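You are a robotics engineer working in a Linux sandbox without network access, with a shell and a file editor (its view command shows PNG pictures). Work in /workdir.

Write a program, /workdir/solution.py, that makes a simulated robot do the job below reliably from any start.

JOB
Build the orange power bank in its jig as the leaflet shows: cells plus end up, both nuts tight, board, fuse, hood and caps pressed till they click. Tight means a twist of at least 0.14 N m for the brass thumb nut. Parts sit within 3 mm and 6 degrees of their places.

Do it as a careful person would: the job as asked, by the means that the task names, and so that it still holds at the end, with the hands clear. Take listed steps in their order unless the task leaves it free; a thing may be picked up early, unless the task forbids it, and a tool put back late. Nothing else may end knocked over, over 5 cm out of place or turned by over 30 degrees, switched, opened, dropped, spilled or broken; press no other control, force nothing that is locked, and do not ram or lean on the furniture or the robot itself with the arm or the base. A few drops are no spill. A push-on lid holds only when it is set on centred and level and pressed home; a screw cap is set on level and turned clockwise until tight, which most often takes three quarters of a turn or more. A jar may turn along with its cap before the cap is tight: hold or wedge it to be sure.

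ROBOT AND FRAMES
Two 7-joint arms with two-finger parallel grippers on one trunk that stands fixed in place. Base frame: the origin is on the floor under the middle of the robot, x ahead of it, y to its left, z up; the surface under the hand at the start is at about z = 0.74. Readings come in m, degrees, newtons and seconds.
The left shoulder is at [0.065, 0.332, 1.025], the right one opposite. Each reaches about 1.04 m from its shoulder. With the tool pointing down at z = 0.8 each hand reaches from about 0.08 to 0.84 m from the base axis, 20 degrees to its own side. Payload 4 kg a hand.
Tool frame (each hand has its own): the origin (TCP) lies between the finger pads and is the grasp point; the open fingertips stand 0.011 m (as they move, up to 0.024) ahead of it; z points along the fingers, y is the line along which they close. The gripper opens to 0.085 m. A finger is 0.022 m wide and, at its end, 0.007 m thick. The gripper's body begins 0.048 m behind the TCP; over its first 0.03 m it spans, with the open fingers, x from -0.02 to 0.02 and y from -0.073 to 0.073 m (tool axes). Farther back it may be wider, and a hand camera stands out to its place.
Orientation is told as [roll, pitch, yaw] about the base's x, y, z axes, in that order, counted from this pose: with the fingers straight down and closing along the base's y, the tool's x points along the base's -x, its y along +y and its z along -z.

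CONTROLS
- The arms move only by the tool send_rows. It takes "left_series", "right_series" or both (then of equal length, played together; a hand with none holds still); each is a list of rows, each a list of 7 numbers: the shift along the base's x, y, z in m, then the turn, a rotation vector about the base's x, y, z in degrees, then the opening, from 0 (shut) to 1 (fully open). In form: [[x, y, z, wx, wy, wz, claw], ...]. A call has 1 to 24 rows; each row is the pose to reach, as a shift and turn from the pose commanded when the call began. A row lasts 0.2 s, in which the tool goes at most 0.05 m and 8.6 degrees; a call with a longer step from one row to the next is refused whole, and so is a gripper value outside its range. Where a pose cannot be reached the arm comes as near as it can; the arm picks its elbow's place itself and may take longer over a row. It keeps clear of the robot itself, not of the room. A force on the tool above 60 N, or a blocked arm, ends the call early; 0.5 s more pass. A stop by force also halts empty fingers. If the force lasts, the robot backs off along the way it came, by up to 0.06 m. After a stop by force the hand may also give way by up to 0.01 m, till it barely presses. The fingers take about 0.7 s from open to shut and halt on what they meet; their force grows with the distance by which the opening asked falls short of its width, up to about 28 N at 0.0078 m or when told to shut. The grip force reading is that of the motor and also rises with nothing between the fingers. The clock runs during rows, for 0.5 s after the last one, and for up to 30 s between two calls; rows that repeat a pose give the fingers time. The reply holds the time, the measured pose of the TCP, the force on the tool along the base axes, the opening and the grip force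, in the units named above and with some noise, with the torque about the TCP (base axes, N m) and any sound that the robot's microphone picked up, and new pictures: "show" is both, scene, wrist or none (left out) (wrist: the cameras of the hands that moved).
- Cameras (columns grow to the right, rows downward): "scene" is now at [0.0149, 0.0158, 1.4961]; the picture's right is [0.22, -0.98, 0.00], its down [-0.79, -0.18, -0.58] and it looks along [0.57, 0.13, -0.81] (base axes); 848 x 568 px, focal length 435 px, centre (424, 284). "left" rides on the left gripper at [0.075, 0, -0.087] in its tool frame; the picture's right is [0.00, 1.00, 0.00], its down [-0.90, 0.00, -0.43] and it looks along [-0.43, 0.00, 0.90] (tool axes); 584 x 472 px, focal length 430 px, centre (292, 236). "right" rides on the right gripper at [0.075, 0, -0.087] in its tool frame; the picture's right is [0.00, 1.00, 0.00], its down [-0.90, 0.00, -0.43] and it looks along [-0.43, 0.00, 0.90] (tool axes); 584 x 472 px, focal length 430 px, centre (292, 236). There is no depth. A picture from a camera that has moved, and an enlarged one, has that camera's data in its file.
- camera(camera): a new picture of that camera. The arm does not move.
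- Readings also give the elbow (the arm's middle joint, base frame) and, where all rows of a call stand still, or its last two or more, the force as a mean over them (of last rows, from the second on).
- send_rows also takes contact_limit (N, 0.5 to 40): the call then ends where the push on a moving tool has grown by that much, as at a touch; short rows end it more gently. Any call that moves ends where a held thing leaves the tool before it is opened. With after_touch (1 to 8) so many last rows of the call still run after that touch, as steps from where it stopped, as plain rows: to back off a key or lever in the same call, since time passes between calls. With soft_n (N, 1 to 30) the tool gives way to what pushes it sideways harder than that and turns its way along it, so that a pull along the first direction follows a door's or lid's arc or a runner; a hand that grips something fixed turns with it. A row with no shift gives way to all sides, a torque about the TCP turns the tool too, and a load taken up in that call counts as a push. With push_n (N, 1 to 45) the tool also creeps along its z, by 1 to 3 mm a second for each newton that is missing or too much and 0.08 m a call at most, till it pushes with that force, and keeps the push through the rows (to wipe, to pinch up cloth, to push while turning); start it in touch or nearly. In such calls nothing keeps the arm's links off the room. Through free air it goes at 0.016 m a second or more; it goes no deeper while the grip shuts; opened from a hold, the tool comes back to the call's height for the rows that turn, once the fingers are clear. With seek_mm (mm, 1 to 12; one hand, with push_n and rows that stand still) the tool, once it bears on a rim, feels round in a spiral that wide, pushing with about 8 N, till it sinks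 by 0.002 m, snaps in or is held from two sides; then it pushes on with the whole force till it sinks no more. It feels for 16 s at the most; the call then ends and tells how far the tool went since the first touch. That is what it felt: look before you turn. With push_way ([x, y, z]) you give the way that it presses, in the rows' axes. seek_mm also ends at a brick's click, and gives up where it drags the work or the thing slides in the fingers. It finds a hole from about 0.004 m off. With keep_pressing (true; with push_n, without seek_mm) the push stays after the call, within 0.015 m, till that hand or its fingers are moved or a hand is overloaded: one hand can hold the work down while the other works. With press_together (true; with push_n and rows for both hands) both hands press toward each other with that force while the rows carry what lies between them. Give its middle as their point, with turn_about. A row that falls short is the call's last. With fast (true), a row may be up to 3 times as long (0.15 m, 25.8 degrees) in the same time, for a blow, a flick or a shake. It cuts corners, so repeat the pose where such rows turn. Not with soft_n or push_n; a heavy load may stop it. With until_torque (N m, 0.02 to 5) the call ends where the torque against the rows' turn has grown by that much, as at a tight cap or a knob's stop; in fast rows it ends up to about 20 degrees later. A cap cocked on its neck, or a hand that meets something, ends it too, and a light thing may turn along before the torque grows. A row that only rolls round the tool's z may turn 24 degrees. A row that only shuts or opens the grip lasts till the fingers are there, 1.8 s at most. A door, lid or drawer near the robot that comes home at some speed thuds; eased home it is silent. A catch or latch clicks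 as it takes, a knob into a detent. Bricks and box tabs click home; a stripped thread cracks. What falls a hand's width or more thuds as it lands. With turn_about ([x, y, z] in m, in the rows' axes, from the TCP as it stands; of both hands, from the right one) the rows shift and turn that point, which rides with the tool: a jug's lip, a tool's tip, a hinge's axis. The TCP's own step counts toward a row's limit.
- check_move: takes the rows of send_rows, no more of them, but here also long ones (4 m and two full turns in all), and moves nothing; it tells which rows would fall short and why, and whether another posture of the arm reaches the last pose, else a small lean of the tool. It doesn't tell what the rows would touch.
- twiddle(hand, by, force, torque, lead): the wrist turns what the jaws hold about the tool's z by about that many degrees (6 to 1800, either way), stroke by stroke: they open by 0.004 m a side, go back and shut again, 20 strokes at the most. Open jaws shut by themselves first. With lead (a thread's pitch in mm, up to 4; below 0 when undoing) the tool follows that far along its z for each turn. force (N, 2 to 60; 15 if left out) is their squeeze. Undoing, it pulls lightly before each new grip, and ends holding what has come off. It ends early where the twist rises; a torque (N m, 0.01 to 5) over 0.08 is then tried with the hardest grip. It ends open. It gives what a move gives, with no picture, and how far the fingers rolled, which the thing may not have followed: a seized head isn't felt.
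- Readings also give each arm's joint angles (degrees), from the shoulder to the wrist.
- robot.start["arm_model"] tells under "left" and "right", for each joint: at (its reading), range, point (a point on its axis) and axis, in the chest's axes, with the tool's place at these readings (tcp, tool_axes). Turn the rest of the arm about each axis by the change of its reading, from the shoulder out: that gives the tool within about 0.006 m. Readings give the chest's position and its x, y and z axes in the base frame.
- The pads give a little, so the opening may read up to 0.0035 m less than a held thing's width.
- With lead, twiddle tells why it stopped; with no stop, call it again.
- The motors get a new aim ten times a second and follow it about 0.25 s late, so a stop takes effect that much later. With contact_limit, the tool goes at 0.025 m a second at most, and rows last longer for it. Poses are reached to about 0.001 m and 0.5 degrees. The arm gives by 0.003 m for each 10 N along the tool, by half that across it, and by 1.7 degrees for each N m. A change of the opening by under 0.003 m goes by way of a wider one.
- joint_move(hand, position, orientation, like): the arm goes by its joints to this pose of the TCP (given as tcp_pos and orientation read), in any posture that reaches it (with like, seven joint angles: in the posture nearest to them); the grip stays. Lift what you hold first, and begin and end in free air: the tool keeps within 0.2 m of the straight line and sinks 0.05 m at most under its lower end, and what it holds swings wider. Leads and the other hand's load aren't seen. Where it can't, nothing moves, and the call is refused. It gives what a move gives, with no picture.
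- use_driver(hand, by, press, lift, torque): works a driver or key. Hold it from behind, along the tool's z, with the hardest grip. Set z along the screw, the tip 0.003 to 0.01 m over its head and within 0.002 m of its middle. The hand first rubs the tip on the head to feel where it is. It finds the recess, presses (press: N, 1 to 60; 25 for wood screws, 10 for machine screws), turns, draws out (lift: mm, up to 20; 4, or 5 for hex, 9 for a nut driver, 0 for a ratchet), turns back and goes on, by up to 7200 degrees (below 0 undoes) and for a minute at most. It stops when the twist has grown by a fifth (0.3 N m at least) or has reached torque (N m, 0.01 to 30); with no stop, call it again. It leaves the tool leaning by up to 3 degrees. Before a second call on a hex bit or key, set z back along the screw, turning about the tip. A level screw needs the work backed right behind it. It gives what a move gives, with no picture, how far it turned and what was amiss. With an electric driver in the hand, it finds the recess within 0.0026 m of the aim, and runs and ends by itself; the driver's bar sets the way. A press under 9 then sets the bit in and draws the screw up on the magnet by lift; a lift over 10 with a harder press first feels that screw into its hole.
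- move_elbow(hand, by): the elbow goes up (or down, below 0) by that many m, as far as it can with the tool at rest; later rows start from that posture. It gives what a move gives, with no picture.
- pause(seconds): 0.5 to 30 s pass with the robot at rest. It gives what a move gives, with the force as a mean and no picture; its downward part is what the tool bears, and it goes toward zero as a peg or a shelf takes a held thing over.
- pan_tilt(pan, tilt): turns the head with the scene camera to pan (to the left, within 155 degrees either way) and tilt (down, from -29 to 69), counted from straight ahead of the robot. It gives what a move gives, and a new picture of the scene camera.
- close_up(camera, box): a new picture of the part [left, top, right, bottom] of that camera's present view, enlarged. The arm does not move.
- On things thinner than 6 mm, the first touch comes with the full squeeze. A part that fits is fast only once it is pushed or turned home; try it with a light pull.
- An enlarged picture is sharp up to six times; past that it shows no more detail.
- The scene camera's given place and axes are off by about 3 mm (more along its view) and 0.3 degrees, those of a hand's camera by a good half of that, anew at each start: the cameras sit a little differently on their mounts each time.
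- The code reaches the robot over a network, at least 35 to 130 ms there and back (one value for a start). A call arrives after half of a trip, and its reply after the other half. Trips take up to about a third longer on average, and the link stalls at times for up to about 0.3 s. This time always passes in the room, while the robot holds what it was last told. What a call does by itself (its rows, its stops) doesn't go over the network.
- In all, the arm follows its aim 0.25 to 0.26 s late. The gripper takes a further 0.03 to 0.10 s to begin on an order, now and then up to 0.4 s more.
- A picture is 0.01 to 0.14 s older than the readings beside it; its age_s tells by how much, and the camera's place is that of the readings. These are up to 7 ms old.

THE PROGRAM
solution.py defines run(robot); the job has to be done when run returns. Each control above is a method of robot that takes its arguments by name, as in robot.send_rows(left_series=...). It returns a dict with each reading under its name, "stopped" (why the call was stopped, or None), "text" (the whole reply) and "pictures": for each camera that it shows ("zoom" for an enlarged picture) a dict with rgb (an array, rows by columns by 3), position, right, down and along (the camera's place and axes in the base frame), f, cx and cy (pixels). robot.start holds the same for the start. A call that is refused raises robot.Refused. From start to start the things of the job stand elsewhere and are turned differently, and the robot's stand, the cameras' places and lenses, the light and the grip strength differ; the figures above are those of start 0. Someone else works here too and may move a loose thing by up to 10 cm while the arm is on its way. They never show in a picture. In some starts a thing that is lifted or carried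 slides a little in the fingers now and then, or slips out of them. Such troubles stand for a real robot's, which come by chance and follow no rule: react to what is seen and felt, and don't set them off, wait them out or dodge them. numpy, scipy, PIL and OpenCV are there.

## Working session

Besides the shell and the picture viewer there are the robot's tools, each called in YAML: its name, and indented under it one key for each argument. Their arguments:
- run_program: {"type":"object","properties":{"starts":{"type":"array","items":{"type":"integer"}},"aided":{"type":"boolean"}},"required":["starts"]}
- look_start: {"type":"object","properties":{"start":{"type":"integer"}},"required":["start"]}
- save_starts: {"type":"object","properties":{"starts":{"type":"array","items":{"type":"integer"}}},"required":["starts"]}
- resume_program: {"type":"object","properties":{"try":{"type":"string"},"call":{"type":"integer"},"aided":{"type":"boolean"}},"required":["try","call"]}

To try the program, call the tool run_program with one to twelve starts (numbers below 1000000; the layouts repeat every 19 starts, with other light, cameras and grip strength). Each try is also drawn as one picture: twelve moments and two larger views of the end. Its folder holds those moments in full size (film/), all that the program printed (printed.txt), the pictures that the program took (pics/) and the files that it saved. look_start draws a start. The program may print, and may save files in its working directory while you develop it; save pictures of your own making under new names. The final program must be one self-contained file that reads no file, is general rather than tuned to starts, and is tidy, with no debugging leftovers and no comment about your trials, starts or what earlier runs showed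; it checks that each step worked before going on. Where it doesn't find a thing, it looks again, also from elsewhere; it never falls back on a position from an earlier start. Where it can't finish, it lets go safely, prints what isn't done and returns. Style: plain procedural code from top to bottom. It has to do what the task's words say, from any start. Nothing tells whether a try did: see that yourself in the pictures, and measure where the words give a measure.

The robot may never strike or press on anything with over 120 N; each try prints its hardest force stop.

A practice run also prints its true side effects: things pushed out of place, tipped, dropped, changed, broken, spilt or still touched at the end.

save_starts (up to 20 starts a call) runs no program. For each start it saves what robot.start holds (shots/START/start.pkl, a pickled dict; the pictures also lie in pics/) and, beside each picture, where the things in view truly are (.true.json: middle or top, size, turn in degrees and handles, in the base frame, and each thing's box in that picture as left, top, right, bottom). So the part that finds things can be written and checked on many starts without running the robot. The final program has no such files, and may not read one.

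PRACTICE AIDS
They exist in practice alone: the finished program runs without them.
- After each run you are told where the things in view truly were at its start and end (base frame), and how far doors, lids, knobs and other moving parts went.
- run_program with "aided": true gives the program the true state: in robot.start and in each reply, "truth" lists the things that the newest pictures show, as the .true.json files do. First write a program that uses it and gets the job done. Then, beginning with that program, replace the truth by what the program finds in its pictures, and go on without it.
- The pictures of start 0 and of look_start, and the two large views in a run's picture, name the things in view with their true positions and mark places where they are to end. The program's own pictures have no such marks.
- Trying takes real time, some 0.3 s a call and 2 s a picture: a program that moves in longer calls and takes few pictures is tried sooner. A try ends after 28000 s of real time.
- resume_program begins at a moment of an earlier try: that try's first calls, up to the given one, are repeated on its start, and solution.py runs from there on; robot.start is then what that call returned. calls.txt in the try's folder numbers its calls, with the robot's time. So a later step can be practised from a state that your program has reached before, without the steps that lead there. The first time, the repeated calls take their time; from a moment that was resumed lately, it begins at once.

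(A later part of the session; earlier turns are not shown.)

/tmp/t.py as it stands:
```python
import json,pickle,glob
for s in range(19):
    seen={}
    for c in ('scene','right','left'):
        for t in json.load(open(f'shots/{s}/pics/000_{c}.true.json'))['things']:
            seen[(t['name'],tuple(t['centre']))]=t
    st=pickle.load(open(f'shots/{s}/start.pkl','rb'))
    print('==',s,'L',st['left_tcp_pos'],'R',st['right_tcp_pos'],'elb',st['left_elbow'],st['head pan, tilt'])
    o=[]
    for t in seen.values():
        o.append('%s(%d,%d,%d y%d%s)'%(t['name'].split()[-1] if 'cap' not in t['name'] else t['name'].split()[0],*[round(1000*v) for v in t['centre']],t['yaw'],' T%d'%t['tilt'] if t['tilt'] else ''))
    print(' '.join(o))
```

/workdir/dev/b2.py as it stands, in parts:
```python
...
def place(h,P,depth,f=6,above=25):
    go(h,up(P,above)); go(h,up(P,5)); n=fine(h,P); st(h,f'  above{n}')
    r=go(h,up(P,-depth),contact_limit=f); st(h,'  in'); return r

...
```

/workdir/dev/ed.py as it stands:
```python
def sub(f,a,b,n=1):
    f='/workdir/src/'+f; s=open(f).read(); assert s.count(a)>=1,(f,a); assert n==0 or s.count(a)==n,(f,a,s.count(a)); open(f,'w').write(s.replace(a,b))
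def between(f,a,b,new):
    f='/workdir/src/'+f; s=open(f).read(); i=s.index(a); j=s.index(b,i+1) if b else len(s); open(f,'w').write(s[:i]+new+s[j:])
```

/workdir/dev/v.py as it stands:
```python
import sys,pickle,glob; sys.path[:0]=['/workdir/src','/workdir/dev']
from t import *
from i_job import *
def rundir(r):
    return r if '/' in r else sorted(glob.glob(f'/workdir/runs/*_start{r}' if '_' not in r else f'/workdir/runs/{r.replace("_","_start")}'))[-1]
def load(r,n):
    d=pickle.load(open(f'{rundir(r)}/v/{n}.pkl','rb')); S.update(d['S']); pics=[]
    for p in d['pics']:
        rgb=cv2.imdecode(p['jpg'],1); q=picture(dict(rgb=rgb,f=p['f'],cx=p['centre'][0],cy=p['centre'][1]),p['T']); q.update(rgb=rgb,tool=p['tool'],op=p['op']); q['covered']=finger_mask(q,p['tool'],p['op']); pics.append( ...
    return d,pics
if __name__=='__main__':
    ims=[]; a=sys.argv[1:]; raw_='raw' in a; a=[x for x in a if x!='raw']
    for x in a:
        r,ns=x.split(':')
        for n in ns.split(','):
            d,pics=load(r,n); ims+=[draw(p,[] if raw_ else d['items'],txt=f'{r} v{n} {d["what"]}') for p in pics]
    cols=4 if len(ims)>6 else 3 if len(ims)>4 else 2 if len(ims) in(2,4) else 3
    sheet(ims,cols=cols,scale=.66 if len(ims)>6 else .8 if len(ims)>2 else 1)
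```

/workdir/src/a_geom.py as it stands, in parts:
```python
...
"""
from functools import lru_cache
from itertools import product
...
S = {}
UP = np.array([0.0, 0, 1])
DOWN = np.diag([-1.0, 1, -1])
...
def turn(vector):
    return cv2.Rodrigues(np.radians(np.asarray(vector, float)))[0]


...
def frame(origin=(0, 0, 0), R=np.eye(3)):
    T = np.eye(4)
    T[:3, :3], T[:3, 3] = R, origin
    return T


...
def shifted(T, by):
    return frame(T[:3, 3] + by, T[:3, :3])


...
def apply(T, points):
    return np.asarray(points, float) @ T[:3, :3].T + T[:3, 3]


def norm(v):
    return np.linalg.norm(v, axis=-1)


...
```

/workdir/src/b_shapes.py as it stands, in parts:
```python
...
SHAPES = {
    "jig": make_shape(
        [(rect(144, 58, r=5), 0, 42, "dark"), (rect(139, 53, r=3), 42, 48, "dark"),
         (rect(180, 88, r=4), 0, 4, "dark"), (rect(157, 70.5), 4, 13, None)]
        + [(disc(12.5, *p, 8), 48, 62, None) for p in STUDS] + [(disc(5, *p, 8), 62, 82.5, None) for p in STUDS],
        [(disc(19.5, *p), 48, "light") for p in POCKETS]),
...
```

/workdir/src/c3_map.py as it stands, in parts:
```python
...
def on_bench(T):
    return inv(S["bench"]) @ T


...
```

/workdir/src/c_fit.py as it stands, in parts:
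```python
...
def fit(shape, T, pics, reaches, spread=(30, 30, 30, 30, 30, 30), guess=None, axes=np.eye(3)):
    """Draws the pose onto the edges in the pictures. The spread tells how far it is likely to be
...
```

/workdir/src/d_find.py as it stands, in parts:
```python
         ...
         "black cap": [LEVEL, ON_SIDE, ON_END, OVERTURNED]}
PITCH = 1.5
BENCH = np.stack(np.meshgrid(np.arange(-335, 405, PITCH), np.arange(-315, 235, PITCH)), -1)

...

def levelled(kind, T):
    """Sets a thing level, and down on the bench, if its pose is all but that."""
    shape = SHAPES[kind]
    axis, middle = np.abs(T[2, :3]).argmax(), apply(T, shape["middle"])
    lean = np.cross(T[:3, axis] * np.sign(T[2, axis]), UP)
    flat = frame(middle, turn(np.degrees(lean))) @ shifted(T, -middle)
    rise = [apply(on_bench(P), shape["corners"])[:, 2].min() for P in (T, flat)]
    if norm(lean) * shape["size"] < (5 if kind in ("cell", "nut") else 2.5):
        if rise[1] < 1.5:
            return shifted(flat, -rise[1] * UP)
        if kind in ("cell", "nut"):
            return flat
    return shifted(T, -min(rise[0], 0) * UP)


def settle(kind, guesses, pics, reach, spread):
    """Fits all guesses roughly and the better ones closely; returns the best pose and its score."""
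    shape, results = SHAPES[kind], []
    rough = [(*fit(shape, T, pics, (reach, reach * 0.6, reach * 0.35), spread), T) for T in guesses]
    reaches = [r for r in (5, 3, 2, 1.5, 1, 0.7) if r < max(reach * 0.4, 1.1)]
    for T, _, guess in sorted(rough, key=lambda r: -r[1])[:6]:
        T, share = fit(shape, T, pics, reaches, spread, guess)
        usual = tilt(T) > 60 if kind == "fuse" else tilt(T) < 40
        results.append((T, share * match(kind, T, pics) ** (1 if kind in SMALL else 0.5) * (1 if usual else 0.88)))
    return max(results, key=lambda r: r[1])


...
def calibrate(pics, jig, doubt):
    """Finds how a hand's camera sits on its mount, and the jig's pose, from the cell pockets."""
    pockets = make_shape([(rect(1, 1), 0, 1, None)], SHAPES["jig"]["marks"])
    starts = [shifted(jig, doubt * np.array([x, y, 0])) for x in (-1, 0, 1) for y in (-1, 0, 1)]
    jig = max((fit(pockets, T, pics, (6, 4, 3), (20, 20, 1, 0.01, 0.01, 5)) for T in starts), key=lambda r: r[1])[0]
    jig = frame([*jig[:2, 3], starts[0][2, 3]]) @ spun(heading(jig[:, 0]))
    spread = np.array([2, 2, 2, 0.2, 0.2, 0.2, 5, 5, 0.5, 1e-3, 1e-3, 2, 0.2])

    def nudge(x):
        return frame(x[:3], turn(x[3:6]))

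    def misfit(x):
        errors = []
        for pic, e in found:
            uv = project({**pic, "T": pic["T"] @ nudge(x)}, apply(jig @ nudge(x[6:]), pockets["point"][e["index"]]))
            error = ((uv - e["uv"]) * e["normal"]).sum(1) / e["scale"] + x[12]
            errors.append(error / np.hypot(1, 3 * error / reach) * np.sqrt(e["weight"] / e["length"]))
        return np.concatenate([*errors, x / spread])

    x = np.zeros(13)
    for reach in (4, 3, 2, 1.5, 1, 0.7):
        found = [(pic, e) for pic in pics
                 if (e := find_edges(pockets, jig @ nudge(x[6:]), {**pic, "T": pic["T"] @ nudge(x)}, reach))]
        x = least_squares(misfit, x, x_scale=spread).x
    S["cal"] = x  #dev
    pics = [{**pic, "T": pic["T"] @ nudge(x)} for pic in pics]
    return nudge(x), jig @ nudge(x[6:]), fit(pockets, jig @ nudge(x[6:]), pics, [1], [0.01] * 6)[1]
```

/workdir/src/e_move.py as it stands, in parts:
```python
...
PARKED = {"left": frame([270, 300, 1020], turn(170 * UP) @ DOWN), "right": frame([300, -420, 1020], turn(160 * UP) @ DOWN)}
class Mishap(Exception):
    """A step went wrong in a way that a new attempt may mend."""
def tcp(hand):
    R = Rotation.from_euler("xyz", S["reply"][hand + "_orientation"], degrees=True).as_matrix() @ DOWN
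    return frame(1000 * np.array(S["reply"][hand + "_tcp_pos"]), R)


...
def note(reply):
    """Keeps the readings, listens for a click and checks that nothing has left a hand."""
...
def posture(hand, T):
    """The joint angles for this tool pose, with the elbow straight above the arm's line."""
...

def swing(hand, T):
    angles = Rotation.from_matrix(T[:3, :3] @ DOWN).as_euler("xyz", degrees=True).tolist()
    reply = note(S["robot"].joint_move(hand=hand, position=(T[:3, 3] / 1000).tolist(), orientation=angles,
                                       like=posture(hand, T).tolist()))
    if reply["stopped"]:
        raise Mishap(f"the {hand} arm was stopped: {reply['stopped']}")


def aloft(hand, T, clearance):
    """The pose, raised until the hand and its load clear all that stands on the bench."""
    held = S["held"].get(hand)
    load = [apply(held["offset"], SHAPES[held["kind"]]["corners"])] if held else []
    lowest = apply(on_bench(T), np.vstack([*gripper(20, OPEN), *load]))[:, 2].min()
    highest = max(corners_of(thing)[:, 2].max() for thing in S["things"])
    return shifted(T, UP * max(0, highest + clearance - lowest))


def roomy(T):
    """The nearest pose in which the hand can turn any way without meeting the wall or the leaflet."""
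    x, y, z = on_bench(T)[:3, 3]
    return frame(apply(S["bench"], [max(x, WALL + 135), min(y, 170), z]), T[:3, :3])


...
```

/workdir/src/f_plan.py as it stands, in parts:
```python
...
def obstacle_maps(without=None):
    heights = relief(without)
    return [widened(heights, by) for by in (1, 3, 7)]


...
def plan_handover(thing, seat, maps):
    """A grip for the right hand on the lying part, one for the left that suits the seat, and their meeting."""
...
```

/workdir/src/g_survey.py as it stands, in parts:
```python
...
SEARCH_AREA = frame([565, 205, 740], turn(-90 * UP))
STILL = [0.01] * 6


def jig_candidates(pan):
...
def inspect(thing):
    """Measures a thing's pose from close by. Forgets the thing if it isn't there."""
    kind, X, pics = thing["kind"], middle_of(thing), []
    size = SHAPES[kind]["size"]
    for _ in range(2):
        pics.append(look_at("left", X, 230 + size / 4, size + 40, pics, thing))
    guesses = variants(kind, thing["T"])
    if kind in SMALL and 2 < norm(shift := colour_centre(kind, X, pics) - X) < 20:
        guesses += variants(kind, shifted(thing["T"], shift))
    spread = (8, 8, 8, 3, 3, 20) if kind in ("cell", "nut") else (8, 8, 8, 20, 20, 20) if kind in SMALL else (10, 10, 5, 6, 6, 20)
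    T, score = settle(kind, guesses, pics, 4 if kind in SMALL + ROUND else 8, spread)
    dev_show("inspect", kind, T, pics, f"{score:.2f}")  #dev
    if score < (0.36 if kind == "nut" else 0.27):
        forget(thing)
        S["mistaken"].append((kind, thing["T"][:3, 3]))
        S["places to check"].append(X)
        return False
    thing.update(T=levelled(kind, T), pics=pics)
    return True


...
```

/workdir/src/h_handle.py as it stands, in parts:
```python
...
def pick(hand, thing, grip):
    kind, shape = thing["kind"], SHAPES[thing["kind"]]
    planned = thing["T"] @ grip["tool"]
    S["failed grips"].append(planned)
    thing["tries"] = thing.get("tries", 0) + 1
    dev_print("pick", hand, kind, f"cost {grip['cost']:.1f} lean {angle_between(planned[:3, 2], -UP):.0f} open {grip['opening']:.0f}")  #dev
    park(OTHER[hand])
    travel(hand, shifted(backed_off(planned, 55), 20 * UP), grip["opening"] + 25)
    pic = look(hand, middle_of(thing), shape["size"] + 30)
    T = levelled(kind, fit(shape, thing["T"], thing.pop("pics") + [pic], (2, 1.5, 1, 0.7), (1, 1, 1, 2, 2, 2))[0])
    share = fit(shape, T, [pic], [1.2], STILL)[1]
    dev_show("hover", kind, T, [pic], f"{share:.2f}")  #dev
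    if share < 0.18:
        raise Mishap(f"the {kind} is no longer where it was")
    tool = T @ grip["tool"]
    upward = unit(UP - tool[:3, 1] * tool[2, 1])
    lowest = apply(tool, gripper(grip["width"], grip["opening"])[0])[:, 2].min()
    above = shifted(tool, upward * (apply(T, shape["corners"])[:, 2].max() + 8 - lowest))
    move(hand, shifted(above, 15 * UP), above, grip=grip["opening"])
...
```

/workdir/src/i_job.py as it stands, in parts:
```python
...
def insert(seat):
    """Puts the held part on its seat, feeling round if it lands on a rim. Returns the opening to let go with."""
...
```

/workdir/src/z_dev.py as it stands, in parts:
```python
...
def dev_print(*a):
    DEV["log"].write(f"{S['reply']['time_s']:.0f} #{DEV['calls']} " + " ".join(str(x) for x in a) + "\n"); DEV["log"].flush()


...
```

View /tmp/a.png

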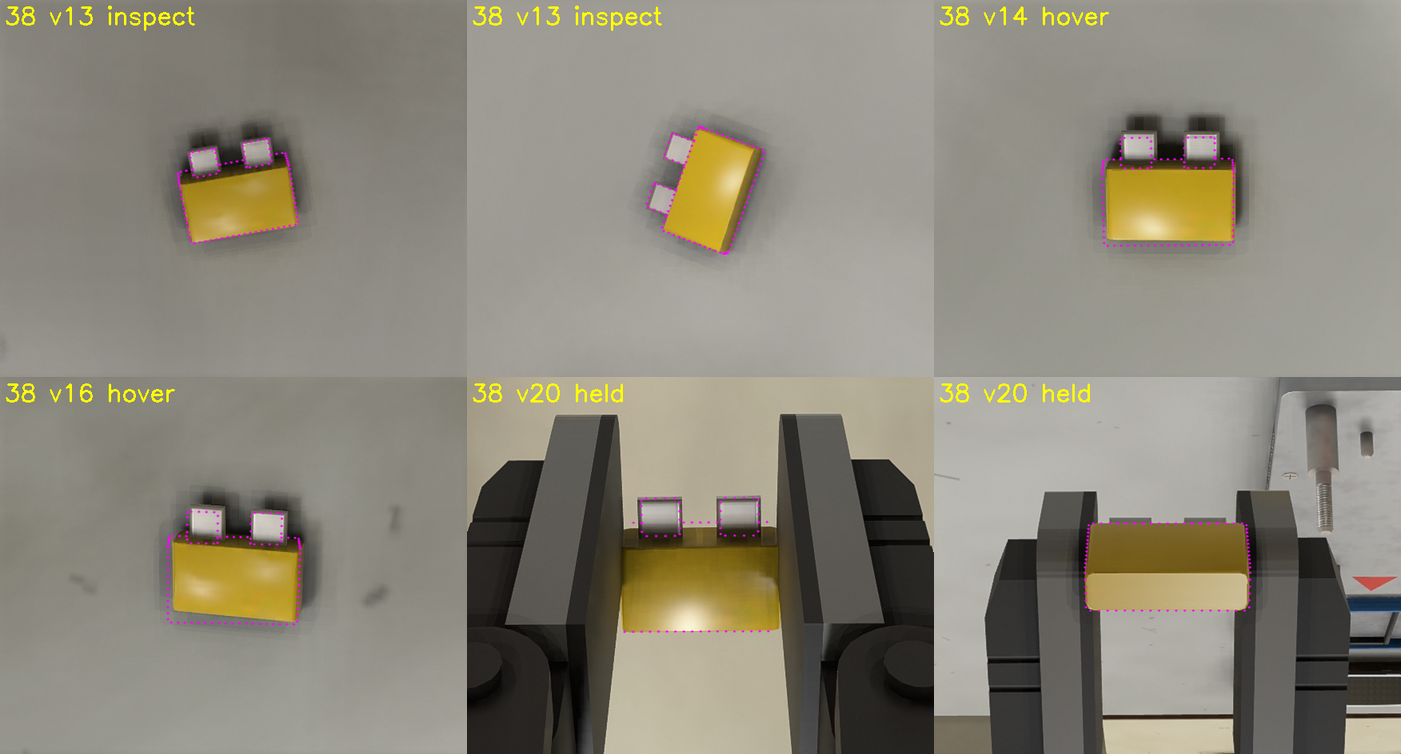

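```bash
cd /workdir/dev; cat > t9.py <<'EOF'
from v import *
np.set_printoptions(precision=0)
for n in (13,18):
    d,pics=load('031_38',n); f=[t for t in S['things'] if t['kind']=='fuse'][0]; T=d['items'][0][1]; print(np.degrees(on_bench(T)[2,:3]))
    f['T']=levelled('fuse',T); seat=S['bench']@frame([0,11,89.5]); p=plan_handover(f,seat,obstacle_maps(f))
    A=aloft('right',f['T']@p['give']['tool'],70); B=p['meeting']@p['give']['tool']
    for X in (A,roomy(A),B,roomy(aloft('right',B,70))): print(X[:3,3],X[:3,2]*100,X[:3,0]*100,posture('right',X))
    print(posture('left',p['meeting']@p['take']['tool']))
d,_=load('031_38',14); print(S['reply']['right_joint angles'],S['reply']['left_tcp_pos'],S['reply']['left_joint angles'])
EOF
python t9.py; python - <<'EOF'
import pickle
d=pickle.load(open('/workdir/shots/0/start.pkl','rb')) if __import__('os').path.exists('/workdir/shots/0/start.pkl') else pickle.load(open(sorted(__import__('glob').glob('/workdir/shots/*/start.pkl'))[0],'rb'))
print([j['range'] for j in d['arm_model']['right']['joints']] if 'joints' in d['arm_model']['right'] else d['arm_model']['right'])
EOF
```

```text
[-4. 57. -9.]
[480. -92. 938.] [ -1.  16. -99.] [35. 93. 15.] [ 24.  27.   0.  93. -11.  57.  51.]
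[480. -92. 938.] [ -1.  16. -99.] [35. 93. 15.] [ 24.  27.   0.  93. -11.  57.  51.]
[440.  -0. 991.] [  0.  71. -71.] [  0. -71. -71.] [ 16.  22.   0. 109. -59.  52. -67.]
[440.  -0. 991.] [  0.  71. -71.] [  0. -71. -71.] [ 16.  22.   0. 109. -59.  52. -67.]
[ 10.  20.   0. 110. -56.  57. -65.]
[  0.  56. -10.]
[402.  29. 936.] [ -3.  17. -98.] [-19.  97.  17.] [ 41.  27.   0.  93. -10.  55.  66.]
[402.  29. 936.] [ -3.  17. -98.] [-19.  97.  17.] [ 41.  27.   0.  93. -10.  55.  66.]
[440.   0. 991.] [  0.  71. -71.] [  0. -71. -71.] [ 16.  22.   0. 109. -59.  52. -67.]
[440.   0. 991.] [  0.  71. -71.] [  0. -71. -71.] [ 16.  22.   0. 109. -59.  52. -67.]
[ 10.  20.   0. 110. -56.  57. -65.]
[20.1, 34.6, -3.7, 101.0, -10.4, 41.8, 53.9] [0.2699, 0.2998, 1.0199] [9.8, -11.5, 1.5, 121.5, 0.4, 69.9, 1.5]
{'at': [46.5, 19.75, 0.85, 73.59, -0.29, 86.67, 134.31], 'range': [[-175.0, 175.0], [-126.0, 126.0], [-175.0, 175.0], [2.0, 145.0], [-175.0, 175.0], [-117.0, 117.0], [-175.0, 175.0]], 'point': [[0.06, -0.33, -0.1284], [0.0639, -0.3337, 0.0], [0.1174, -0.2865, 0.198], [0.1618, -0.2305, 0.396], [0.3026, -0.0772, 0.3838], [0.3763, -0.0014, 0.3777], [0.3762, -0.0012, 0.2102]], 'axis': [[0.0, 0.0, 1.0], [-0.7254, 0.6883, 0.0], [-0.2326, -0.2451, -0.9412], [-0.7158, 0.6983, -0.005], [-0.6974, -0.7144, 0.0582], [-0.7156, 0.6985, 0.0], [0.0001, 0.0, 1.0]], 'slides': [False, False, False, False, False, False, False], 'tcp': [0.3762, -0.0012, 0.0682], 'tool_axes': [[-1.0, 0.0001, 0.0001], [0.0001, 1.0, 0.0], [-0.0001, 0.0, -1.0]]}
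```

```bash
cd /workdir; python - <<'EOF'
import sys; sys.path.insert(0,'dev')
from ed import *
between('d_find.py','def levelled','def settle','''def levelled(kind, T, pics):
    """Sets a thing level, and down on the bench if it is near it, unless the pictures speak against that."""
    shape = SHAPES[kind]
    axis, middle = np.abs(T[2, :3]).argmax(), apply(T, shape["middle"])
    lean = np.degrees(np.cross(T[:3, axis] * np.sign(T[2, axis]), UP))
    flat = fit(shape, frame(middle, turn(lean)) @ shifted(T, -middle), pics, (1.5, 1, 0.7), (2, 2, 2, 0.01, 0.01, 10))[0]
    if fit(shape, flat, pics, [0.7], STILL)[1] > 0.87 * fit(shape, T, pics, [0.7], STILL)[1] and norm(lean) < 16:
        T = flat
    rise = apply(on_bench(T), shape["corners"])[:, 2].min()
    return shifted(T, -rise * UP) if rise < 1.5 and T is flat else T


''')
sub('g_survey.py','STILL = [0.01] * 6\n','')
sub('d_find.py','PITCH = 1.5\n','STILL = [0.01] * 6\nPITCH = 1.5\n')
sub('d_find.py','[1], [0.01] * 6)[1]','[1], STILL)[1]')
sub('g_survey.py','T=levelled(kind, T), pics=pics','T=levelled(kind, T, pics), pics=pics')
sub('h_handle.py','''    T = levelled(kind, fit(shape, thing["T"], thing.pop("pics") + [pic], (2, 1.5, 1, 0.7), (1, 1, 1, 2, 2, 2))[0])
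''','''    pics = thing["pics"] + [pic]
    T = levelled(kind, fit(shape, thing["T"], pics, (2, 1.5, 1, 0.7), (1, 1, 1, 2, 2, 2))[0], pics)
''')
between('e_move.py','def swing(','def aloft','''def swing(hand, T):
    """Goes to the pose by the joints; where no way is found, it tries from higher up and then from the parking place."""
    def joint_move(T):
        angles = Rotation.from_matrix(T[:3, :3] @ DOWN).as_euler("xyz", degrees=True).tolist()
        stopped = note(S["robot"].joint_move(hand=hand, position=(T[:3, 3] / 1000).tolist(), orientation=angles,
                                             like=posture(hand, T).tolist()))["stopped"]
        if stopped:
            raise Mishap(f"the {hand} arm was stopped: {stopped}")

    for detour in ([], [shifted(tcp(hand), 50 * UP)], [PARKED[hand]]):
        with suppress(S["robot"].Refused):
            for pose in detour + [T]:
                joint_move(pose)
            return
        dev_print("  swing refused", hand, len(detour), S["reply"][hand + "_joint angles"], posture(hand, T), tcp(hand)[:3, 3], T[:3, 3])  #dev
    raise Mishap(f"the {hand} arm finds no way")


''')
sub('a_geom.py','from functools import lru_cache','from contextlib import suppress\nfrom functools import lru_cache')
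EOF
cd dev; cat > t9.py <<'EOF'
from v import *
import os
np.set_printoptions(precision=1)
for r in sys.argv[1:]:
  for n in range(1,200):
    if not os.path.exists(f'{rundir(r)}/v/{n}.pkl'): break
    if pickle.load(open(f'{rundir(r)}/v/{n}.pkl','rb'))['what']!='inspect': continue
    d,pics=load(r,n); k,T=d['items'][0]; L=levelled(k,T,pics); sh=SHAPES[k]
    lean=lambda T:np.degrees(np.arccos(min(1,np.abs(T[2,:3]).max())))
    print(n,k,f"{lean(T):.1f}>{lean(L):.1f} {fit(sh,T,pics,[.7],STILL)[1]:.2f}>{fit(sh,L,pics,[.7],STILL)[1]:.2f} z{apply(on_bench(L),sh['corners'])[:,2].min():.1f}",end=' | ')
EOF
python t9.py 031_38 027_38
```

```text
1 nut 1.2>0.0 0.69>0.68 z-0.0 | 5 nut 1.0>0.0 0.71>0.70 z0.0 | 10 board 0.5>0.0 0.80>0.80 z9.0 | 13 fuse 9.5>0.0 0.77>0.66 z0.0 | 15 fuse 13.6>0.1 0.65>0.59 z-0.0 | 18 fuse 10.0>0.1 0.73>0.67 z0.0 | 22 hood 0.3>0.0 0.93>0.86 z-0.0 | 25 black cap 3.7>0.0 0.80>0.77 z-0.0 | 28 black cap 3.7>0.0 0.86>0.76 z-0.0 | 31 blue cap 1.0>0.0 0.83>0.69 z0.0 | 2 cell 0.3>0.0 0.82>0.82 z0.0 | 6 cell 4.3>0.0 0.67>0.64 z3.4 | 10 cell 3.9>0.0 0.68>0.64 z2.6 | 14 cell 4.2>0.0 0.65>0.63 z2.8 | 18 cell 1.0>0.0 0.69>0.68 z3.0 | 22 cell 4.1>0.0 0.66>0.65 z2.4 | 26 cell 4.1>0.0 0.63>0.66 z2.6 | 30 cell 0.2>0.0 0.67>0.67 z3.2 | 34 spacer 0.1>0.0 0.87>0.87 z-0.0 | 38 plate 1.4>0.0 0.78>0.77 z-0.0 | 42 nut 3.3>0.0 0.71>0.69 z-0.0 | 46 nut 6.3>0.0 0.71>0.69 z0.0 | 48 nut 3.5>0.0 0.65>0.66 z-0.0 | 51 nut 2.3>0.0 0.70>0.70 z75.0 | 59 nut 29.8>29.8 0.56>0.56 z-8.3 | 61 nut 24.3>24.3 0.41>0.41 z-6.1 | 63 nut 18.9>18.9 0.39>0.39 z-5.1 | 
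```

run_program:
  starts: [39,40,41,42,43,44,45,46,47,48]

```text
start 39: the program ran to its end; ended at 77 s after 35 calls; force stops 0; side effects: none; picture: runs/032_start39/film.png
truly, at the start (base frame, m): teal cell middle [0.736, 0.44, 0.775], turned -130.0 degrees; teal cell middle [0.736, 0.4, 0.775], turned -93.0 degrees; teal cell middle [0.736, 0.36, 0.775], turned -56.0 degrees; teal cell middle [0.736, 0.32, 0.775], turned -19.0 degrees; teal cell middle [0.474, 0.344, 0.772], turned -76.0 degrees; teal cell middle [0.694, 0.4, 0.775], turned 55.0 degrees; teal cell middle [0.694, 0.36, 0.775], turned 92.0 degrees; teal cell middle [0.694, 0.32, 0.775], turned 129.0 degrees; white cell spacer middle [0.509, 0.02, 0.746], turned -91.0 degrees; red contact plate middle [0.47, 0.175, 0.748], turned -35.0 degrees; brass thumb nut middle [0.705, 0.088, 0.745], turned -146.0 degrees; brass thumb nut middle [0.738, 0.251, 0.745], turned -131.0 degrees; blue control board middle [0.622, 0.371, 0.757], turned -95.0 degrees; yellow fuse middle [0.569, -0.028, 0.743], turned -104.0 degrees; orange hood middle [0.691, -0.026, 0.771], turned -102.0 degrees; blue button cap middle [0.663, 0.1, 0.746], turned -171.0 degrees
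truly, at the end (base frame, m): teal cell middle [0.736, 0.44, 0.775], turned -130.0 degrees; teal cell middle [0.736, 0.4, 0.775], turned -93.0 degrees; teal cell middle [0.736, 0.36, 0.775], turned -56.0 degrees; teal cell middle [0.736, 0.32, 0.775], turned -19.0 degrees; teal cell middle [0.474, 0.344, 0.772], turned -76.0 degrees; teal cell middle [0.694, 0.4, 0.775], turned 55.0 degrees; teal cell middle [0.694, 0.36, 0.775], turned 92.0 degrees; teal cell middle [0.694, 0.32, 0.775], turned 129.0 degrees; white cell spacer middle [0.509, 0.02, 0.746], turned -91.0 degrees; red contact plate middle [0.47, 0.175, 0.748], turned -35.0 degrees; brass thumb nut middle [0.705, 0.088, 0.745], turned -146.0 degrees; brass thumb nut middle [0.738, 0.251, 0.745], turned -131.0 degrees; blue control board middle [0.622, 0.371, 0.757], turned -95.0 degrees; yellow fuse middle [0.569, -0.028, 0.743], turned -104.0 degrees; orange hood middle [0.691, -0.026, 0.771], turned -102.0 degrees; blue button cap middle [0.663, 0.1, 0.746], turned -171.0 degrees
[77s] Trouble: the right arm finds no way.
[77s] Not done: cell, cell, cell, cell, cell, cell, cell, cell, spacer, plate, nut, nut, nut, board, fuse, hood, black cap, black cap, blue cap.

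start 40: the program ran to its end; ended at 78 s after 35 calls; force stops 0; side effects: none; picture: runs/032_start40/film.png
truly, at the start (base frame, m): teal cell middle [0.736, 0.44, 0.775], turned -130.0 degrees; teal cell middle [0.736, 0.4, 0.775], turned -93.0 degrees; teal cell middle [0.736, 0.36, 0.775], turned -56.0 degrees; teal cell middle [0.736, 0.32, 0.775], turned -19.0 degrees; teal cell middle [0.694, 0.44, 0.775], turned 18.0 degrees; teal cell middle [0.694, 0.4, 0.775], turned 55.0 degrees; teal cell middle [0.694, 0.36, 0.775], turned 92.0 degrees; teal cell middle [0.694, 0.32, 0.775], turned 129.0 degrees; white cell spacer middle [0.516, -0.027, 0.746], turned -86.0 degrees; red contact plate middle [0.46, 0.144, 0.748], turned 66.0 degrees; brass thumb nut middle [0.728, 0.211, 0.745], turned -127.0 degrees; brass thumb nut middle [0.653, 0.266, 0.745], turned -68.0 degrees; blue control board middle [0.493, 0.317, 0.748], turned -97.0 degrees; yellow fuse middle [0.507, -0.137, 0.743], turned 49.0 degrees; orange hood middle [0.725, 0.05, 0.771], turned 94.0 degrees; blue button cap middle [0.689, 0.161, 0.746], turned 140.0 degrees
truly, at the end (base frame, m): teal cell middle [0.736, 0.44, 0.775], turned -130.0 degrees; teal cell middle [0.736, 0.4, 0.775], turned -93.0 degrees; teal cell middle [0.736, 0.36, 0.775], turned -56.0 degrees; teal cell middle [0.736, 0.32, 0.775], turned -19.0 degrees; teal cell middle [0.694, 0.44, 0.775], turned 18.0 degrees; teal cell middle [0.694, 0.4, 0.775], turned 55.0 degrees; teal cell middle [0.694, 0.36, 0.775], turned 92.0 degrees; teal cell middle [0.694, 0.32, 0.775], turned 129.0 degrees; white cell spacer middle [0.516, -0.027, 0.746], turned -86.0 degrees; red contact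 plate middle [0.46, 0.144, 0.748], turned 66.0 degrees; brass thumb nut middle [0.728, 0.211, 0.745], turned -127.0 degrees; brass thumb nut middle [0.653, 0.266, 0.745], turned -68.0 degrees; blue control board middle [0.493, 0.317, 0.748], turned -97.0 degrees; yellow fuse middle [0.507, -0.137, 0.743], turned 49.0 degrees; orange hood middle [0.725, 0.05, 0.771], turned 94.0 degrees; blue button cap middle [0.689, 0.161, 0.746], turned 140.0 degrees
[78s] Trouble: the right arm finds no way.
[78s] Not done: cell, cell, cell, cell, cell, cell, cell, cell, spacer, plate, nut, nut, nut, board, fuse, hood, black cap, black cap, blue cap.

start 41: the program ran to its end; ended at 1695 s after 1090 calls; force stops 0; side effects: none; picture: runs/032_start41/film.png
truly, at the start (base frame, m): teal cell middle [0.686, 0.39, 0.775], turned -130.0 degrees; teal cell middle [0.686, 0.35, 0.775], turned -93.0 degrees; teal cell middle [0.686, 0.31, 0.775], turned -56.0 degrees; teal cell middle [0.686, 0.27, 0.775], turned -19.0 degrees; teal cell middle [0.644, 0.39, 0.775], turned 18.0 degrees; teal cell middle [0.644, 0.35, 0.775], turned 55.0 degrees; teal cell middle [0.644, 0.31, 0.775], turned 92.0 degrees; teal cell middle [0.644, 0.27, 0.775], turned 129.0 degrees; white cell spacer middle [0.427, -0.062, 0.746], turned -92.0 degrees; red contact plate middle [0.358, 0.198, 0.748], turned 41.0 degrees; brass thumb nut middle [0.654, 0.167, 0.745], turned 124.0 degrees; brass thumb nut middle [0.502, -0.06, 0.745], turned 178.0 degrees; blue control board middle [0.578, 0.345, 0.757], turned -95.0 degrees; yellow fuse middle [0.667, -0.103, 0.743], turned 174.0 degrees; orange hood middle [0.671, -0.027, 0.771], turned 165.0 degrees; blue button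 cap middle [0.622, 0.071, 0.746], turned 136.0 degrees
truly, at the end (base frame, m): teal cell middle [0.528, 0.119, 0.78], turned 129.0 degrees; white cell spacer middle [0.54, 0.155, 0.807], turned -90.0 degrees; red contact plate middle [0.54, 0.155, 0.821], turned -90.0 degrees; brass thumb nut middle [0.549, 0.098, 0.82], turned 107.0 degrees; blue control board middle [0.54, 0.155, 0.831], turned -90.0 degrees; yellow fuse middle [0.551, 0.155, 0.833], turned -90.0 degrees; orange hood middle [0.54, 0.155, 0.814], turned -90.0 degrees; blue button cap middle [0.532, 0.155, 0.847], turned 122.0 degrees; black dust cap middle [0.532, 0.179, 0.847], turned 90.0 degrees; black dust cap middle [0.532, 0.131, 0.847], turned -90.0 degrees; red press pad middle [0.54, -0.29, 0.744], turned 0.0 degrees; black cell case middle [0.54, 0.155, 0.783], turned -90.0 degrees; blue phone body middle [0.54, -0.62, 0.744], turned 0.0 degrees; red press pad middle [0.54, -0.203, 0.744], turned 0.0 degrees
[624s] Trouble: the cell does not go onto its place.
[1265s] Trouble: the fingers did not get hold of the board.
[1376s] Trouble: the fuse slipped out of the right hand.
[1695s] The power bank is built.

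start 42: the program ran to its end; ended at 1854 s after 1213 calls; force stops 0; side effects: none; picture: runs/032_start42/film.png
truly, at the start (base frame, m): teal cell middle [0.686, 0.39, 0.775], turned -130.0 degrees; teal cell middle [0.686, 0.35, 0.775], turned -93.0 degrees; teal cell middle [0.686, 0.31, 0.775], turned -56.0 degrees; teal cell middle [0.686, 0.27, 0.775], turned -19.0 degrees; teal cell middle [0.644, 0.39, 0.775], turned 18.0 degrees; teal cell middle [0.644, 0.35, 0.775], turned 55.0 degrees; teal cell middle [0.644, 0.31, 0.775], turned 92.0 degrees; teal cell middle [0.644, 0.27, 0.775], turned 129.0 degrees; white cell spacer middle [0.463, -0.026, 0.746], turned -57.0 degrees; red contact plate middle [0.387, 0.164, 0.748], turned 120.0 degrees; brass thumb nut middle [0.663, 0.108, 0.745], turned 15.0 degrees; brass thumb nut middle [0.556, -0.016, 0.745], turned -80.0 degrees; blue control board middle [0.564, 0.344, 0.757], turned -91.0 degrees; yellow fuse middle [0.481, -0.135, 0.743], turned -167.0 degrees; orange hood middle [0.683, -0.039, 0.771], turned 77.0 degrees; blue button cap middle [0.613, 0.199, 0.746], turned 40.0 degrees
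truly, at the end (base frame, m): blue control board middle [0.54, 0.155, 0.831], turned -90.0 degrees; orange hood middle [0.54, 0.155, 0.814], turned -90.0 degrees; blue button cap middle [0.532, 0.155, 0.847], turned -50.0 degrees; black dust cap middle [0.532, 0.179, 0.847], turned 90.0 degrees; black dust cap middle [0.532, 0.131, 0.847], turned 90.0 degrees; red press pad middle [0.54, -0.29, 0.744], turned 0.0 degrees; black cell case middle [0.54, 0.155, 0.783], turned -90.0 degrees; blue phone body middle [0.54, -0.62, 0.744], turned 0.0 degrees; red press pad middle [0.54, -0.203, 0.744], turned 0.0 degrees
[256s] Trouble: the fingers did not get hold of the cell.
[442s] Trouble: the cell slipped out of the left hand.
[818s] Trouble: the plate slipped out of the left hand.
[1480s] Trouble: the left arm finds no way.
[1581s] Trouble: the fingers did not get hold of the black cap.
[1625s] Trouble: the fingers did not get hold of the black cap.
[1766s] Trouble: the fingers did not get hold of the blue cap.
[1854s] The power bank is built.

start 43: the program ran to its end; ended at 1472 s after 942 calls; force stops 0; side effects: none; picture: runs/032_start43/film.png
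truly, at the start (base frame, m): teal cell middle [0.736, 0.39, 0.775], turned -130.0 degrees; teal cell middle [0.736, 0.35, 0.775], turned -93.0 degrees; teal cell middle [0.736, 0.31, 0.775], turned -56.0 degrees; teal cell middle [0.736, 0.27, 0.775], turned -19.0 degrees; teal cell middle [0.694, 0.39, 0.775], turned 18.0 degrees; teal cell middle [0.694, 0.35, 0.775], turned 55.0 degrees; teal cell middle [0.694, 0.31, 0.775], turned 92.0 degrees; teal cell middle [0.694, 0.27, 0.775], turned 129.0 degrees; white cell spacer middle [0.457, 0.045, 0.746], turned -55.0 degrees; red contact plate middle [0.432, 0.308, 0.748], turned -75.0 degrees; brass thumb nut middle [0.585, 0.011, 0.745], turned 64.0 degrees; brass thumb nut middle [0.728, 0.156, 0.745], turned -56.0 degrees; blue control board middle [0.627, 0.309, 0.756], turned -83.0 degrees; yellow fuse middle [0.541, -0.148, 0.743], turned 51.0 degrees; orange hood middle [0.686, -0.02, 0.771], turned -90.0 degrees; blue button cap middle [0.683, 0.107, 0.746], turned -39.0 degrees
truly, at the end (base frame, m): blue control board middle [0.59, 0.155, 0.831], turned -90.0 degrees; yellow fuse middle [0.601, 0.155, 0.833], turned 90.0 degrees; orange hood middle [0.59, 0.155, 0.814], turned -90.0 degrees; blue button cap middle [0.582, 0.155, 0.847], turned 17.0 degrees; black dust cap middle [0.582, 0.131, 0.847], turned -90.0 degrees; black dust cap middle [0.582, 0.179, 0.847], turned -90.0 degrees; red press pad middle [0.59, -0.29, 0.744], turned 0.0 degrees; black cell case middle [0.59, 0.155, 0.783], turned -90.0 degrees; blue phone body middle [0.59, -0.62, 0.744], turned 0.0 degrees
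[1472s] The power bank is built.

start 44: the program ran to its end; ended at 1419 s after 956 calls; force stops 0; side effects: none; picture: runs/032_start44/film.png
truly, at the start (base frame, m): teal cell middle [0.686, 0.39, 0.775], turned -130.0 degrees; teal cell middle [0.686, 0.35, 0.775], turned -93.0 degrees; teal cell middle [0.686, 0.31, 0.775], turned -56.0 degrees; teal cell middle [0.686, 0.27, 0.775], turned -19.0 degrees; teal cell middle [0.644, 0.39, 0.775], turned 18.0 degrees; teal cell middle [0.644, 0.35, 0.775], turned 55.0 degrees; teal cell middle [0.644, 0.31, 0.775], turned 92.0 degrees; teal cell middle [0.644, 0.27, 0.775], turned 129.0 degrees; white cell spacer middle [0.406, -0.021, 0.746], turned -109.0 degrees; red contact plate middle [0.48, 0.396, 0.755], turned 64.0 degrees; brass thumb nut middle [0.636, 0.178, 0.745], turned 15.0 degrees; blue control board middle [0.57, 0.339, 0.757], turned -87.0 degrees; yellow fuse middle [0.491, -0.066, 0.743], turned 70.0 degrees; orange hood middle [0.655, 0.02, 0.771], turned 106.0 degrees; blue button cap middle [0.624, 0.127, 0.746], turned 12.0 degrees; black dust cap middle [0.556, 0.042, 0.746], turned -50.0 degrees
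truly, at the end (base frame, m): brass thumb nut middle [0.549, 0.098, 0.82], turned -4.0 degrees; blue control board middle [0.54, 0.154, 0.831], turned -90.0 degrees; yellow fuse middle [0.551, 0.154, 0.833], turned 90.0 degrees; orange hood middle [0.54, 0.155, 0.814], turned -90.0 degrees; blue button cap middle [0.532, 0.155, 0.847], turned 75.0 degrees; black dust cap middle [0.532, 0.131, 0.847], turned -90.0 degrees; black dust cap middle [0.532, 0.179, 0.847], turned -90.0 degrees; red press pad middle [0.54, -0.29, 0.744], turned 0.0 degrees; black cell case middle [0.54, 0.155, 0.783], turned -90.0 degrees; blue phone body middle [0.54, -0.62, 0.744], turned 0.0 degrees; red press pad middle [0.54, -0.203, 0.744], turned 0.0 degrees
[1419s] The power bank is built.

start 45: the program ran to its end; ended at 76 s after 35 calls; force stops 0; side effects: none; picture: runs/032_start45/film.png
truly, at the start (base frame, m): teal cell middle [0.736, 0.49, 0.775], turned -130.0 degrees; teal cell middle [0.736, 0.45, 0.775], turned -93.0 degrees; teal cell middle [0.736, 0.41, 0.775], turned -56.0 degrees; teal cell middle [0.736, 0.37, 0.775], turned -19.0 degrees; teal cell middle [0.595, 0.533, 0.772], turned 61.0 degrees; teal cell middle [0.694, 0.45, 0.775], turned 55.0 degrees; teal cell middle [0.694, 0.41, 0.775], turned 92.0 degrees; teal cell middle [0.694, 0.37, 0.775], turned 129.0 degrees; white cell spacer middle [0.433, 0.165, 0.746], turned -62.0 degrees; red contact plate middle [0.407, 0.374, 0.748], turned -7.0 degrees; brass thumb nut middle [0.685, 0.288, 0.745], turned 65.0 degrees; brass thumb nut middle [0.666, 0.162, 0.745], turned 140.0 degrees; blue control board middle [0.629, 0.426, 0.757], turned -87.0 degrees; yellow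 fuse middle [0.646, 0.237, 0.743], turned -74.0 degrees; orange hood middle [0.743, 0.151, 0.771], turned -78.0 degrees; blue button cap middle [0.609, -0.071, 0.754], turned 18.0 degrees
truly, at the end (base frame, m): teal cell middle [0.736, 0.49, 0.775], turned -130.0 degrees; teal cell middle [0.736, 0.45, 0.775], turned -93.0 degrees; teal cell middle [0.736, 0.41, 0.775], turned -56.0 degrees; teal cell middle [0.736, 0.37, 0.775], turned -19.0 degrees; teal cell middle [0.595, 0.533, 0.772], turned 61.0 degrees; teal cell middle [0.694, 0.45, 0.775], turned 55.0 degrees; teal cell middle [0.694, 0.41, 0.775], turned 92.0 degrees; teal cell middle [0.694, 0.37, 0.775], turned 129.0 degrees; white cell spacer middle [0.433, 0.165, 0.746], turned -62.0 degrees; red contact plate middle [0.407, 0.374, 0.748], turned -7.0 degrees; brass thumb nut middle [0.685, 0.288, 0.745], turned 65.0 degrees; brass thumb nut middle [0.666, 0.162, 0.745], turned 140.0 degrees; blue control board middle [0.629, 0.426, 0.757], turned -87.0 degrees; yellow fuse middle [0.646, 0.237, 0.743], turned -74.0 degrees; orange hood middle [0.743, 0.151, 0.771], turned -78.0 degrees; blue button cap middle [0.609, -0.071, 0.754], turned 18.0 degrees
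[76s] Trouble: the right arm finds no way.
[76s] Not done: cell, cell, cell, cell, cell, cell, cell, cell, spacer, plate, nut, nut, nut, board, fuse, hood, black cap, black cap, blue cap.

start 46: the program ran to its end; ended at 1708 s after 1121 calls; force stops 0; side effects: none; picture: runs/032_start46/film.png
truly, at the start (base frame, m): teal cell middle [0.686, 0.39, 0.775], turned -130.0 degrees; teal cell middle [0.686, 0.35, 0.775], turned -93.0 degrees; teal cell middle [0.686, 0.31, 0.775], turned -56.0 degrees; teal cell middle [0.686, 0.27, 0.775], turned -19.0 degrees; teal cell middle [0.644, 0.39, 0.775], turned 18.0 degrees; teal cell middle [0.644, 0.35, 0.775], turned 55.0 degrees; teal cell middle [0.644, 0.31, 0.775], turned 92.0 degrees; teal cell middle [0.644, 0.27, 0.775], turned 129.0 degrees; white cell spacer middle [0.442, -0.059, 0.746], turned -66.0 degrees; red contact plate middle [0.398, 0.164, 0.748], turned -102.0 degrees; brass thumb nut middle [0.589, -0.139, 0.745], turned 175.0 degrees; brass thumb nut middle [0.638, -0.152, 0.745], turned -67.0 degrees; blue control board middle [0.551, 0.392, 0.754], turned -90.0 degrees; yellow fuse middle [0.527, -0.018, 0.743], turned -59.0 degrees; orange hood middle [0.675, -0.046, 0.771], turned 165.0 degrees; blue button cap middle [0.572, 0.056, 0.747], turned 5.0 degrees
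truly, at the end (base frame, m): teal cell middle [0.528, 0.167, 0.78], turned 58.0 degrees; teal cell middle [0.528, 0.143, 0.78], turned -27.0 degrees; teal cell middle [0.528, 0.191, 0.78], turned 57.0 degrees; teal cell middle [0.528, 0.119, 0.78], turned 123.0 degrees; white cell spacer middle [0.54, 0.155, 0.807], turned -89.0 degrees; red contact plate middle [0.54, 0.155, 0.821], turned -90.0 degrees; brass thumb nut middle [0.549, 0.099, 0.82], turned 142.0 degrees; brass thumb nut middle [0.549, 0.213, 0.82], turned -111.0 degrees; blue control board middle [0.54, 0.155, 0.831], turned -90.0 degrees; yellow fuse middle [0.551, 0.155, 0.833], turned 90.0 degrees; orange hood middle [0.415, 0.13, 0.769], turned -51.0 degrees; black dust cap middle [0.71, 0.114, 0.746], turned -49.0 degrees; black cell case middle [0.54, 0.156, 0.783], turned -90.0 degrees; red press pad middle [0.54, -0.29, 0.744], turned 0.0 degrees; red press pad middle [0.54, -0.203, 0.744], turned 0.0 degrees; blue phone body middle [0.54, -0.62, 0.744], turned 0.0 degrees
[423s] Trouble: the cell slipped out of the left hand.
[1194s] Trouble: the left arm was stopped: stopped in row 1 (left hand): the arm was blocked (upper arm on something outside); the commanded pose is now the measured one.
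[1348s] Trouble: the hood slipped out of the left hand.
[1406s] Trouble: the fingers did not get hold of the hood.
[1449s] Trouble: the fingers did not get hold of the hood.
[1503s] Trouble: the hood slipped out of the left hand.
[1548s] Trouble: the fingers did not get hold of the hood.
[1600s] Trouble: the fingers did not get hold of the hood.
[1656s] Trouble: the fingers did not get hold of the hood.
[1707s] Trouble: the fingers did not get hold of the hood.
[1708s] Cut short.

start 47: the program ran to its end; ended at 79 s after 37 calls; force stops 0; side effects: none; picture: runs/032_start47/film.png
truly, at the start (base frame, m): teal cell middle [0.686, 0.49, 0.775], turned -130.0 degrees; teal cell middle [0.686, 0.45, 0.775], turned -93.0 degrees; teal cell middle [0.686, 0.41, 0.775], turned -56.0 degrees; teal cell middle [0.686, 0.37, 0.775], turned -19.0 degrees; teal cell middle [0.644, 0.49, 0.775], turned 18.0 degrees; teal cell middle [0.644, 0.45, 0.775], turned 55.0 degrees; teal cell middle [0.644, 0.41, 0.775], turned 92.0 degrees; teal cell middle [0.644, 0.37, 0.775], turned 129.0 degrees; white cell spacer middle [0.43, 0.075, 0.746], turned -79.0 degrees; red contact plate middle [0.4, 0.268, 0.748], turned 15.0 degrees; brass thumb nut middle [0.68, 0.048, 0.745], turned -109.0 degrees; brass thumb nut middle [0.66, -0.037, 0.745], turned 23.0 degrees; blue control board middle [0.548, 0.489, 0.754], turned -87.0 degrees; orange hood middle [0.675, 0.152, 0.771], turned -2.0 degrees; blue button cap middle [0.523, -0.028, 0.746], turned -167.0 degrees; black dust cap middle [0.553, 0.044, 0.746], turned 70.0 degrees
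truly, at the end (base frame, m): teal cell middle [0.686, 0.49, 0.775], turned -130.0 degrees; teal cell middle [0.686, 0.45, 0.775], turned -93.0 degrees; teal cell middle [0.686, 0.41, 0.775], turned -56.0 degrees; teal cell middle [0.686, 0.37, 0.775], turned -19.0 degrees; teal cell middle [0.644, 0.49, 0.775], turned 18.0 degrees; teal cell middle [0.644, 0.45, 0.775], turned 55.0 degrees; teal cell middle [0.644, 0.41, 0.775], turned 92.0 degrees; teal cell middle [0.644, 0.37, 0.775], turned 129.0 degrees; white cell spacer middle [0.43, 0.075, 0.746], turned -79.0 degrees; red contact plate middle [0.4, 0.268, 0.748], turned 15.0 degrees; brass thumb nut middle [0.68, 0.048, 0.745], turned -109.0 degrees; brass thumb nut middle [0.66, -0.037, 0.745], turned 23.0 degrees; blue control board middle [0.548, 0.489, 0.754], turned -87.0 degrees; yellow fuse middle [0.627, 0.24, 0.743], turned -112.0 degrees; orange hood middle [0.675, 0.152, 0.771], turned -2.0 degrees; black dust cap middle [0.553, 0.044, 0.746], turned 70.0 degrees
[79s] Trouble: the right arm finds no way.
[79s] Not done: cell, cell, cell, cell, cell, cell, cell, cell, spacer, plate, nut, nut, nut, board, fuse, hood, black cap, black cap, blue cap.

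start 48: the program ran to its end; ended at 1532 s after 1027 calls; force stops 0; side effects: none; picture: runs/032_start48/film.png
truly, at the start (base frame, m): teal cell middle [0.686, 0.39, 0.775], turned -130.0 degrees; teal cell middle [0.686, 0.35, 0.775], turned -93.0 degrees; teal cell middle [0.686, 0.31, 0.775], turned -56.0 degrees; teal cell middle [0.686, 0.27, 0.775], turned -19.0 degrees; teal cell middle [0.569, 0.434, 0.772], turned 110.0 degrees; teal cell middle [0.644, 0.35, 0.775], turned 55.0 degrees; teal cell middle [0.644, 0.31, 0.775], turned 92.0 degrees; teal cell middle [0.644, 0.27, 0.775], turned 129.0 degrees; white cell spacer middle [0.409, 0.085, 0.746], turned -55.0 degrees; red contact plate middle [0.411, 0.313, 0.748], turned 99.0 degrees; brass thumb nut middle [0.719, 0.219, 0.745], turned 29.0 degrees; brass thumb nut middle [0.742, -0.107, 0.745], turned -157.0 degrees; blue control board middle [0.572, 0.325, 0.757], turned -89.0 degrees; yellow fuse middle [0.63, 0.178, 0.743], turned 33.0 degrees; orange hood middle [0.694, 0.032, 0.771], turned -123.0 degrees; blue button cap middle [0.497, 0.019, 0.746], turned 154.0 degrees
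truly, at the end (base frame, m): brass thumb nut middle [0.549, 0.098, 0.82], turned -117.0 degrees; blue control board middle [0.54, 0.154, 0.831], turned -90.0 degrees; orange hood middle [0.54, 0.155, 0.814], turned -90.0 degrees; blue button cap middle [0.532, 0.155, 0.847], turned -135.0 degrees; black dust cap middle [0.532, 0.131, 0.847], turned -90.0 degrees; black dust cap middle [0.532, 0.179, 0.847], turned 90.0 degrees; red press pad middle [0.54, -0.29, 0.744], turned 0.0 degrees; black cell case middle [0.54, 0.155, 0.783], turned -90.0 degrees; blue phone body middle [0.54, -0.62, 0.744], turned 0.0 degrees; red press pad middle [0.54, -0.203, 0.744], turned 0.0 degrees
[642s] Trouble: the plate is not home.
[1532s] The power bank is built.
```

```bash
awk 'NR%3==0' /tmp/mem.log | tr '\n' ';'
```

```text
00:39:07 1127 0.79;00:45:07 1186 0.96;00:51:07 1213 0.47;00:57:07 1198 0.15;01:03:08 1205 0.08;01:09:08 1237 0.57;01:15:08 736 0.38;01:21:08 367 0.03;
```

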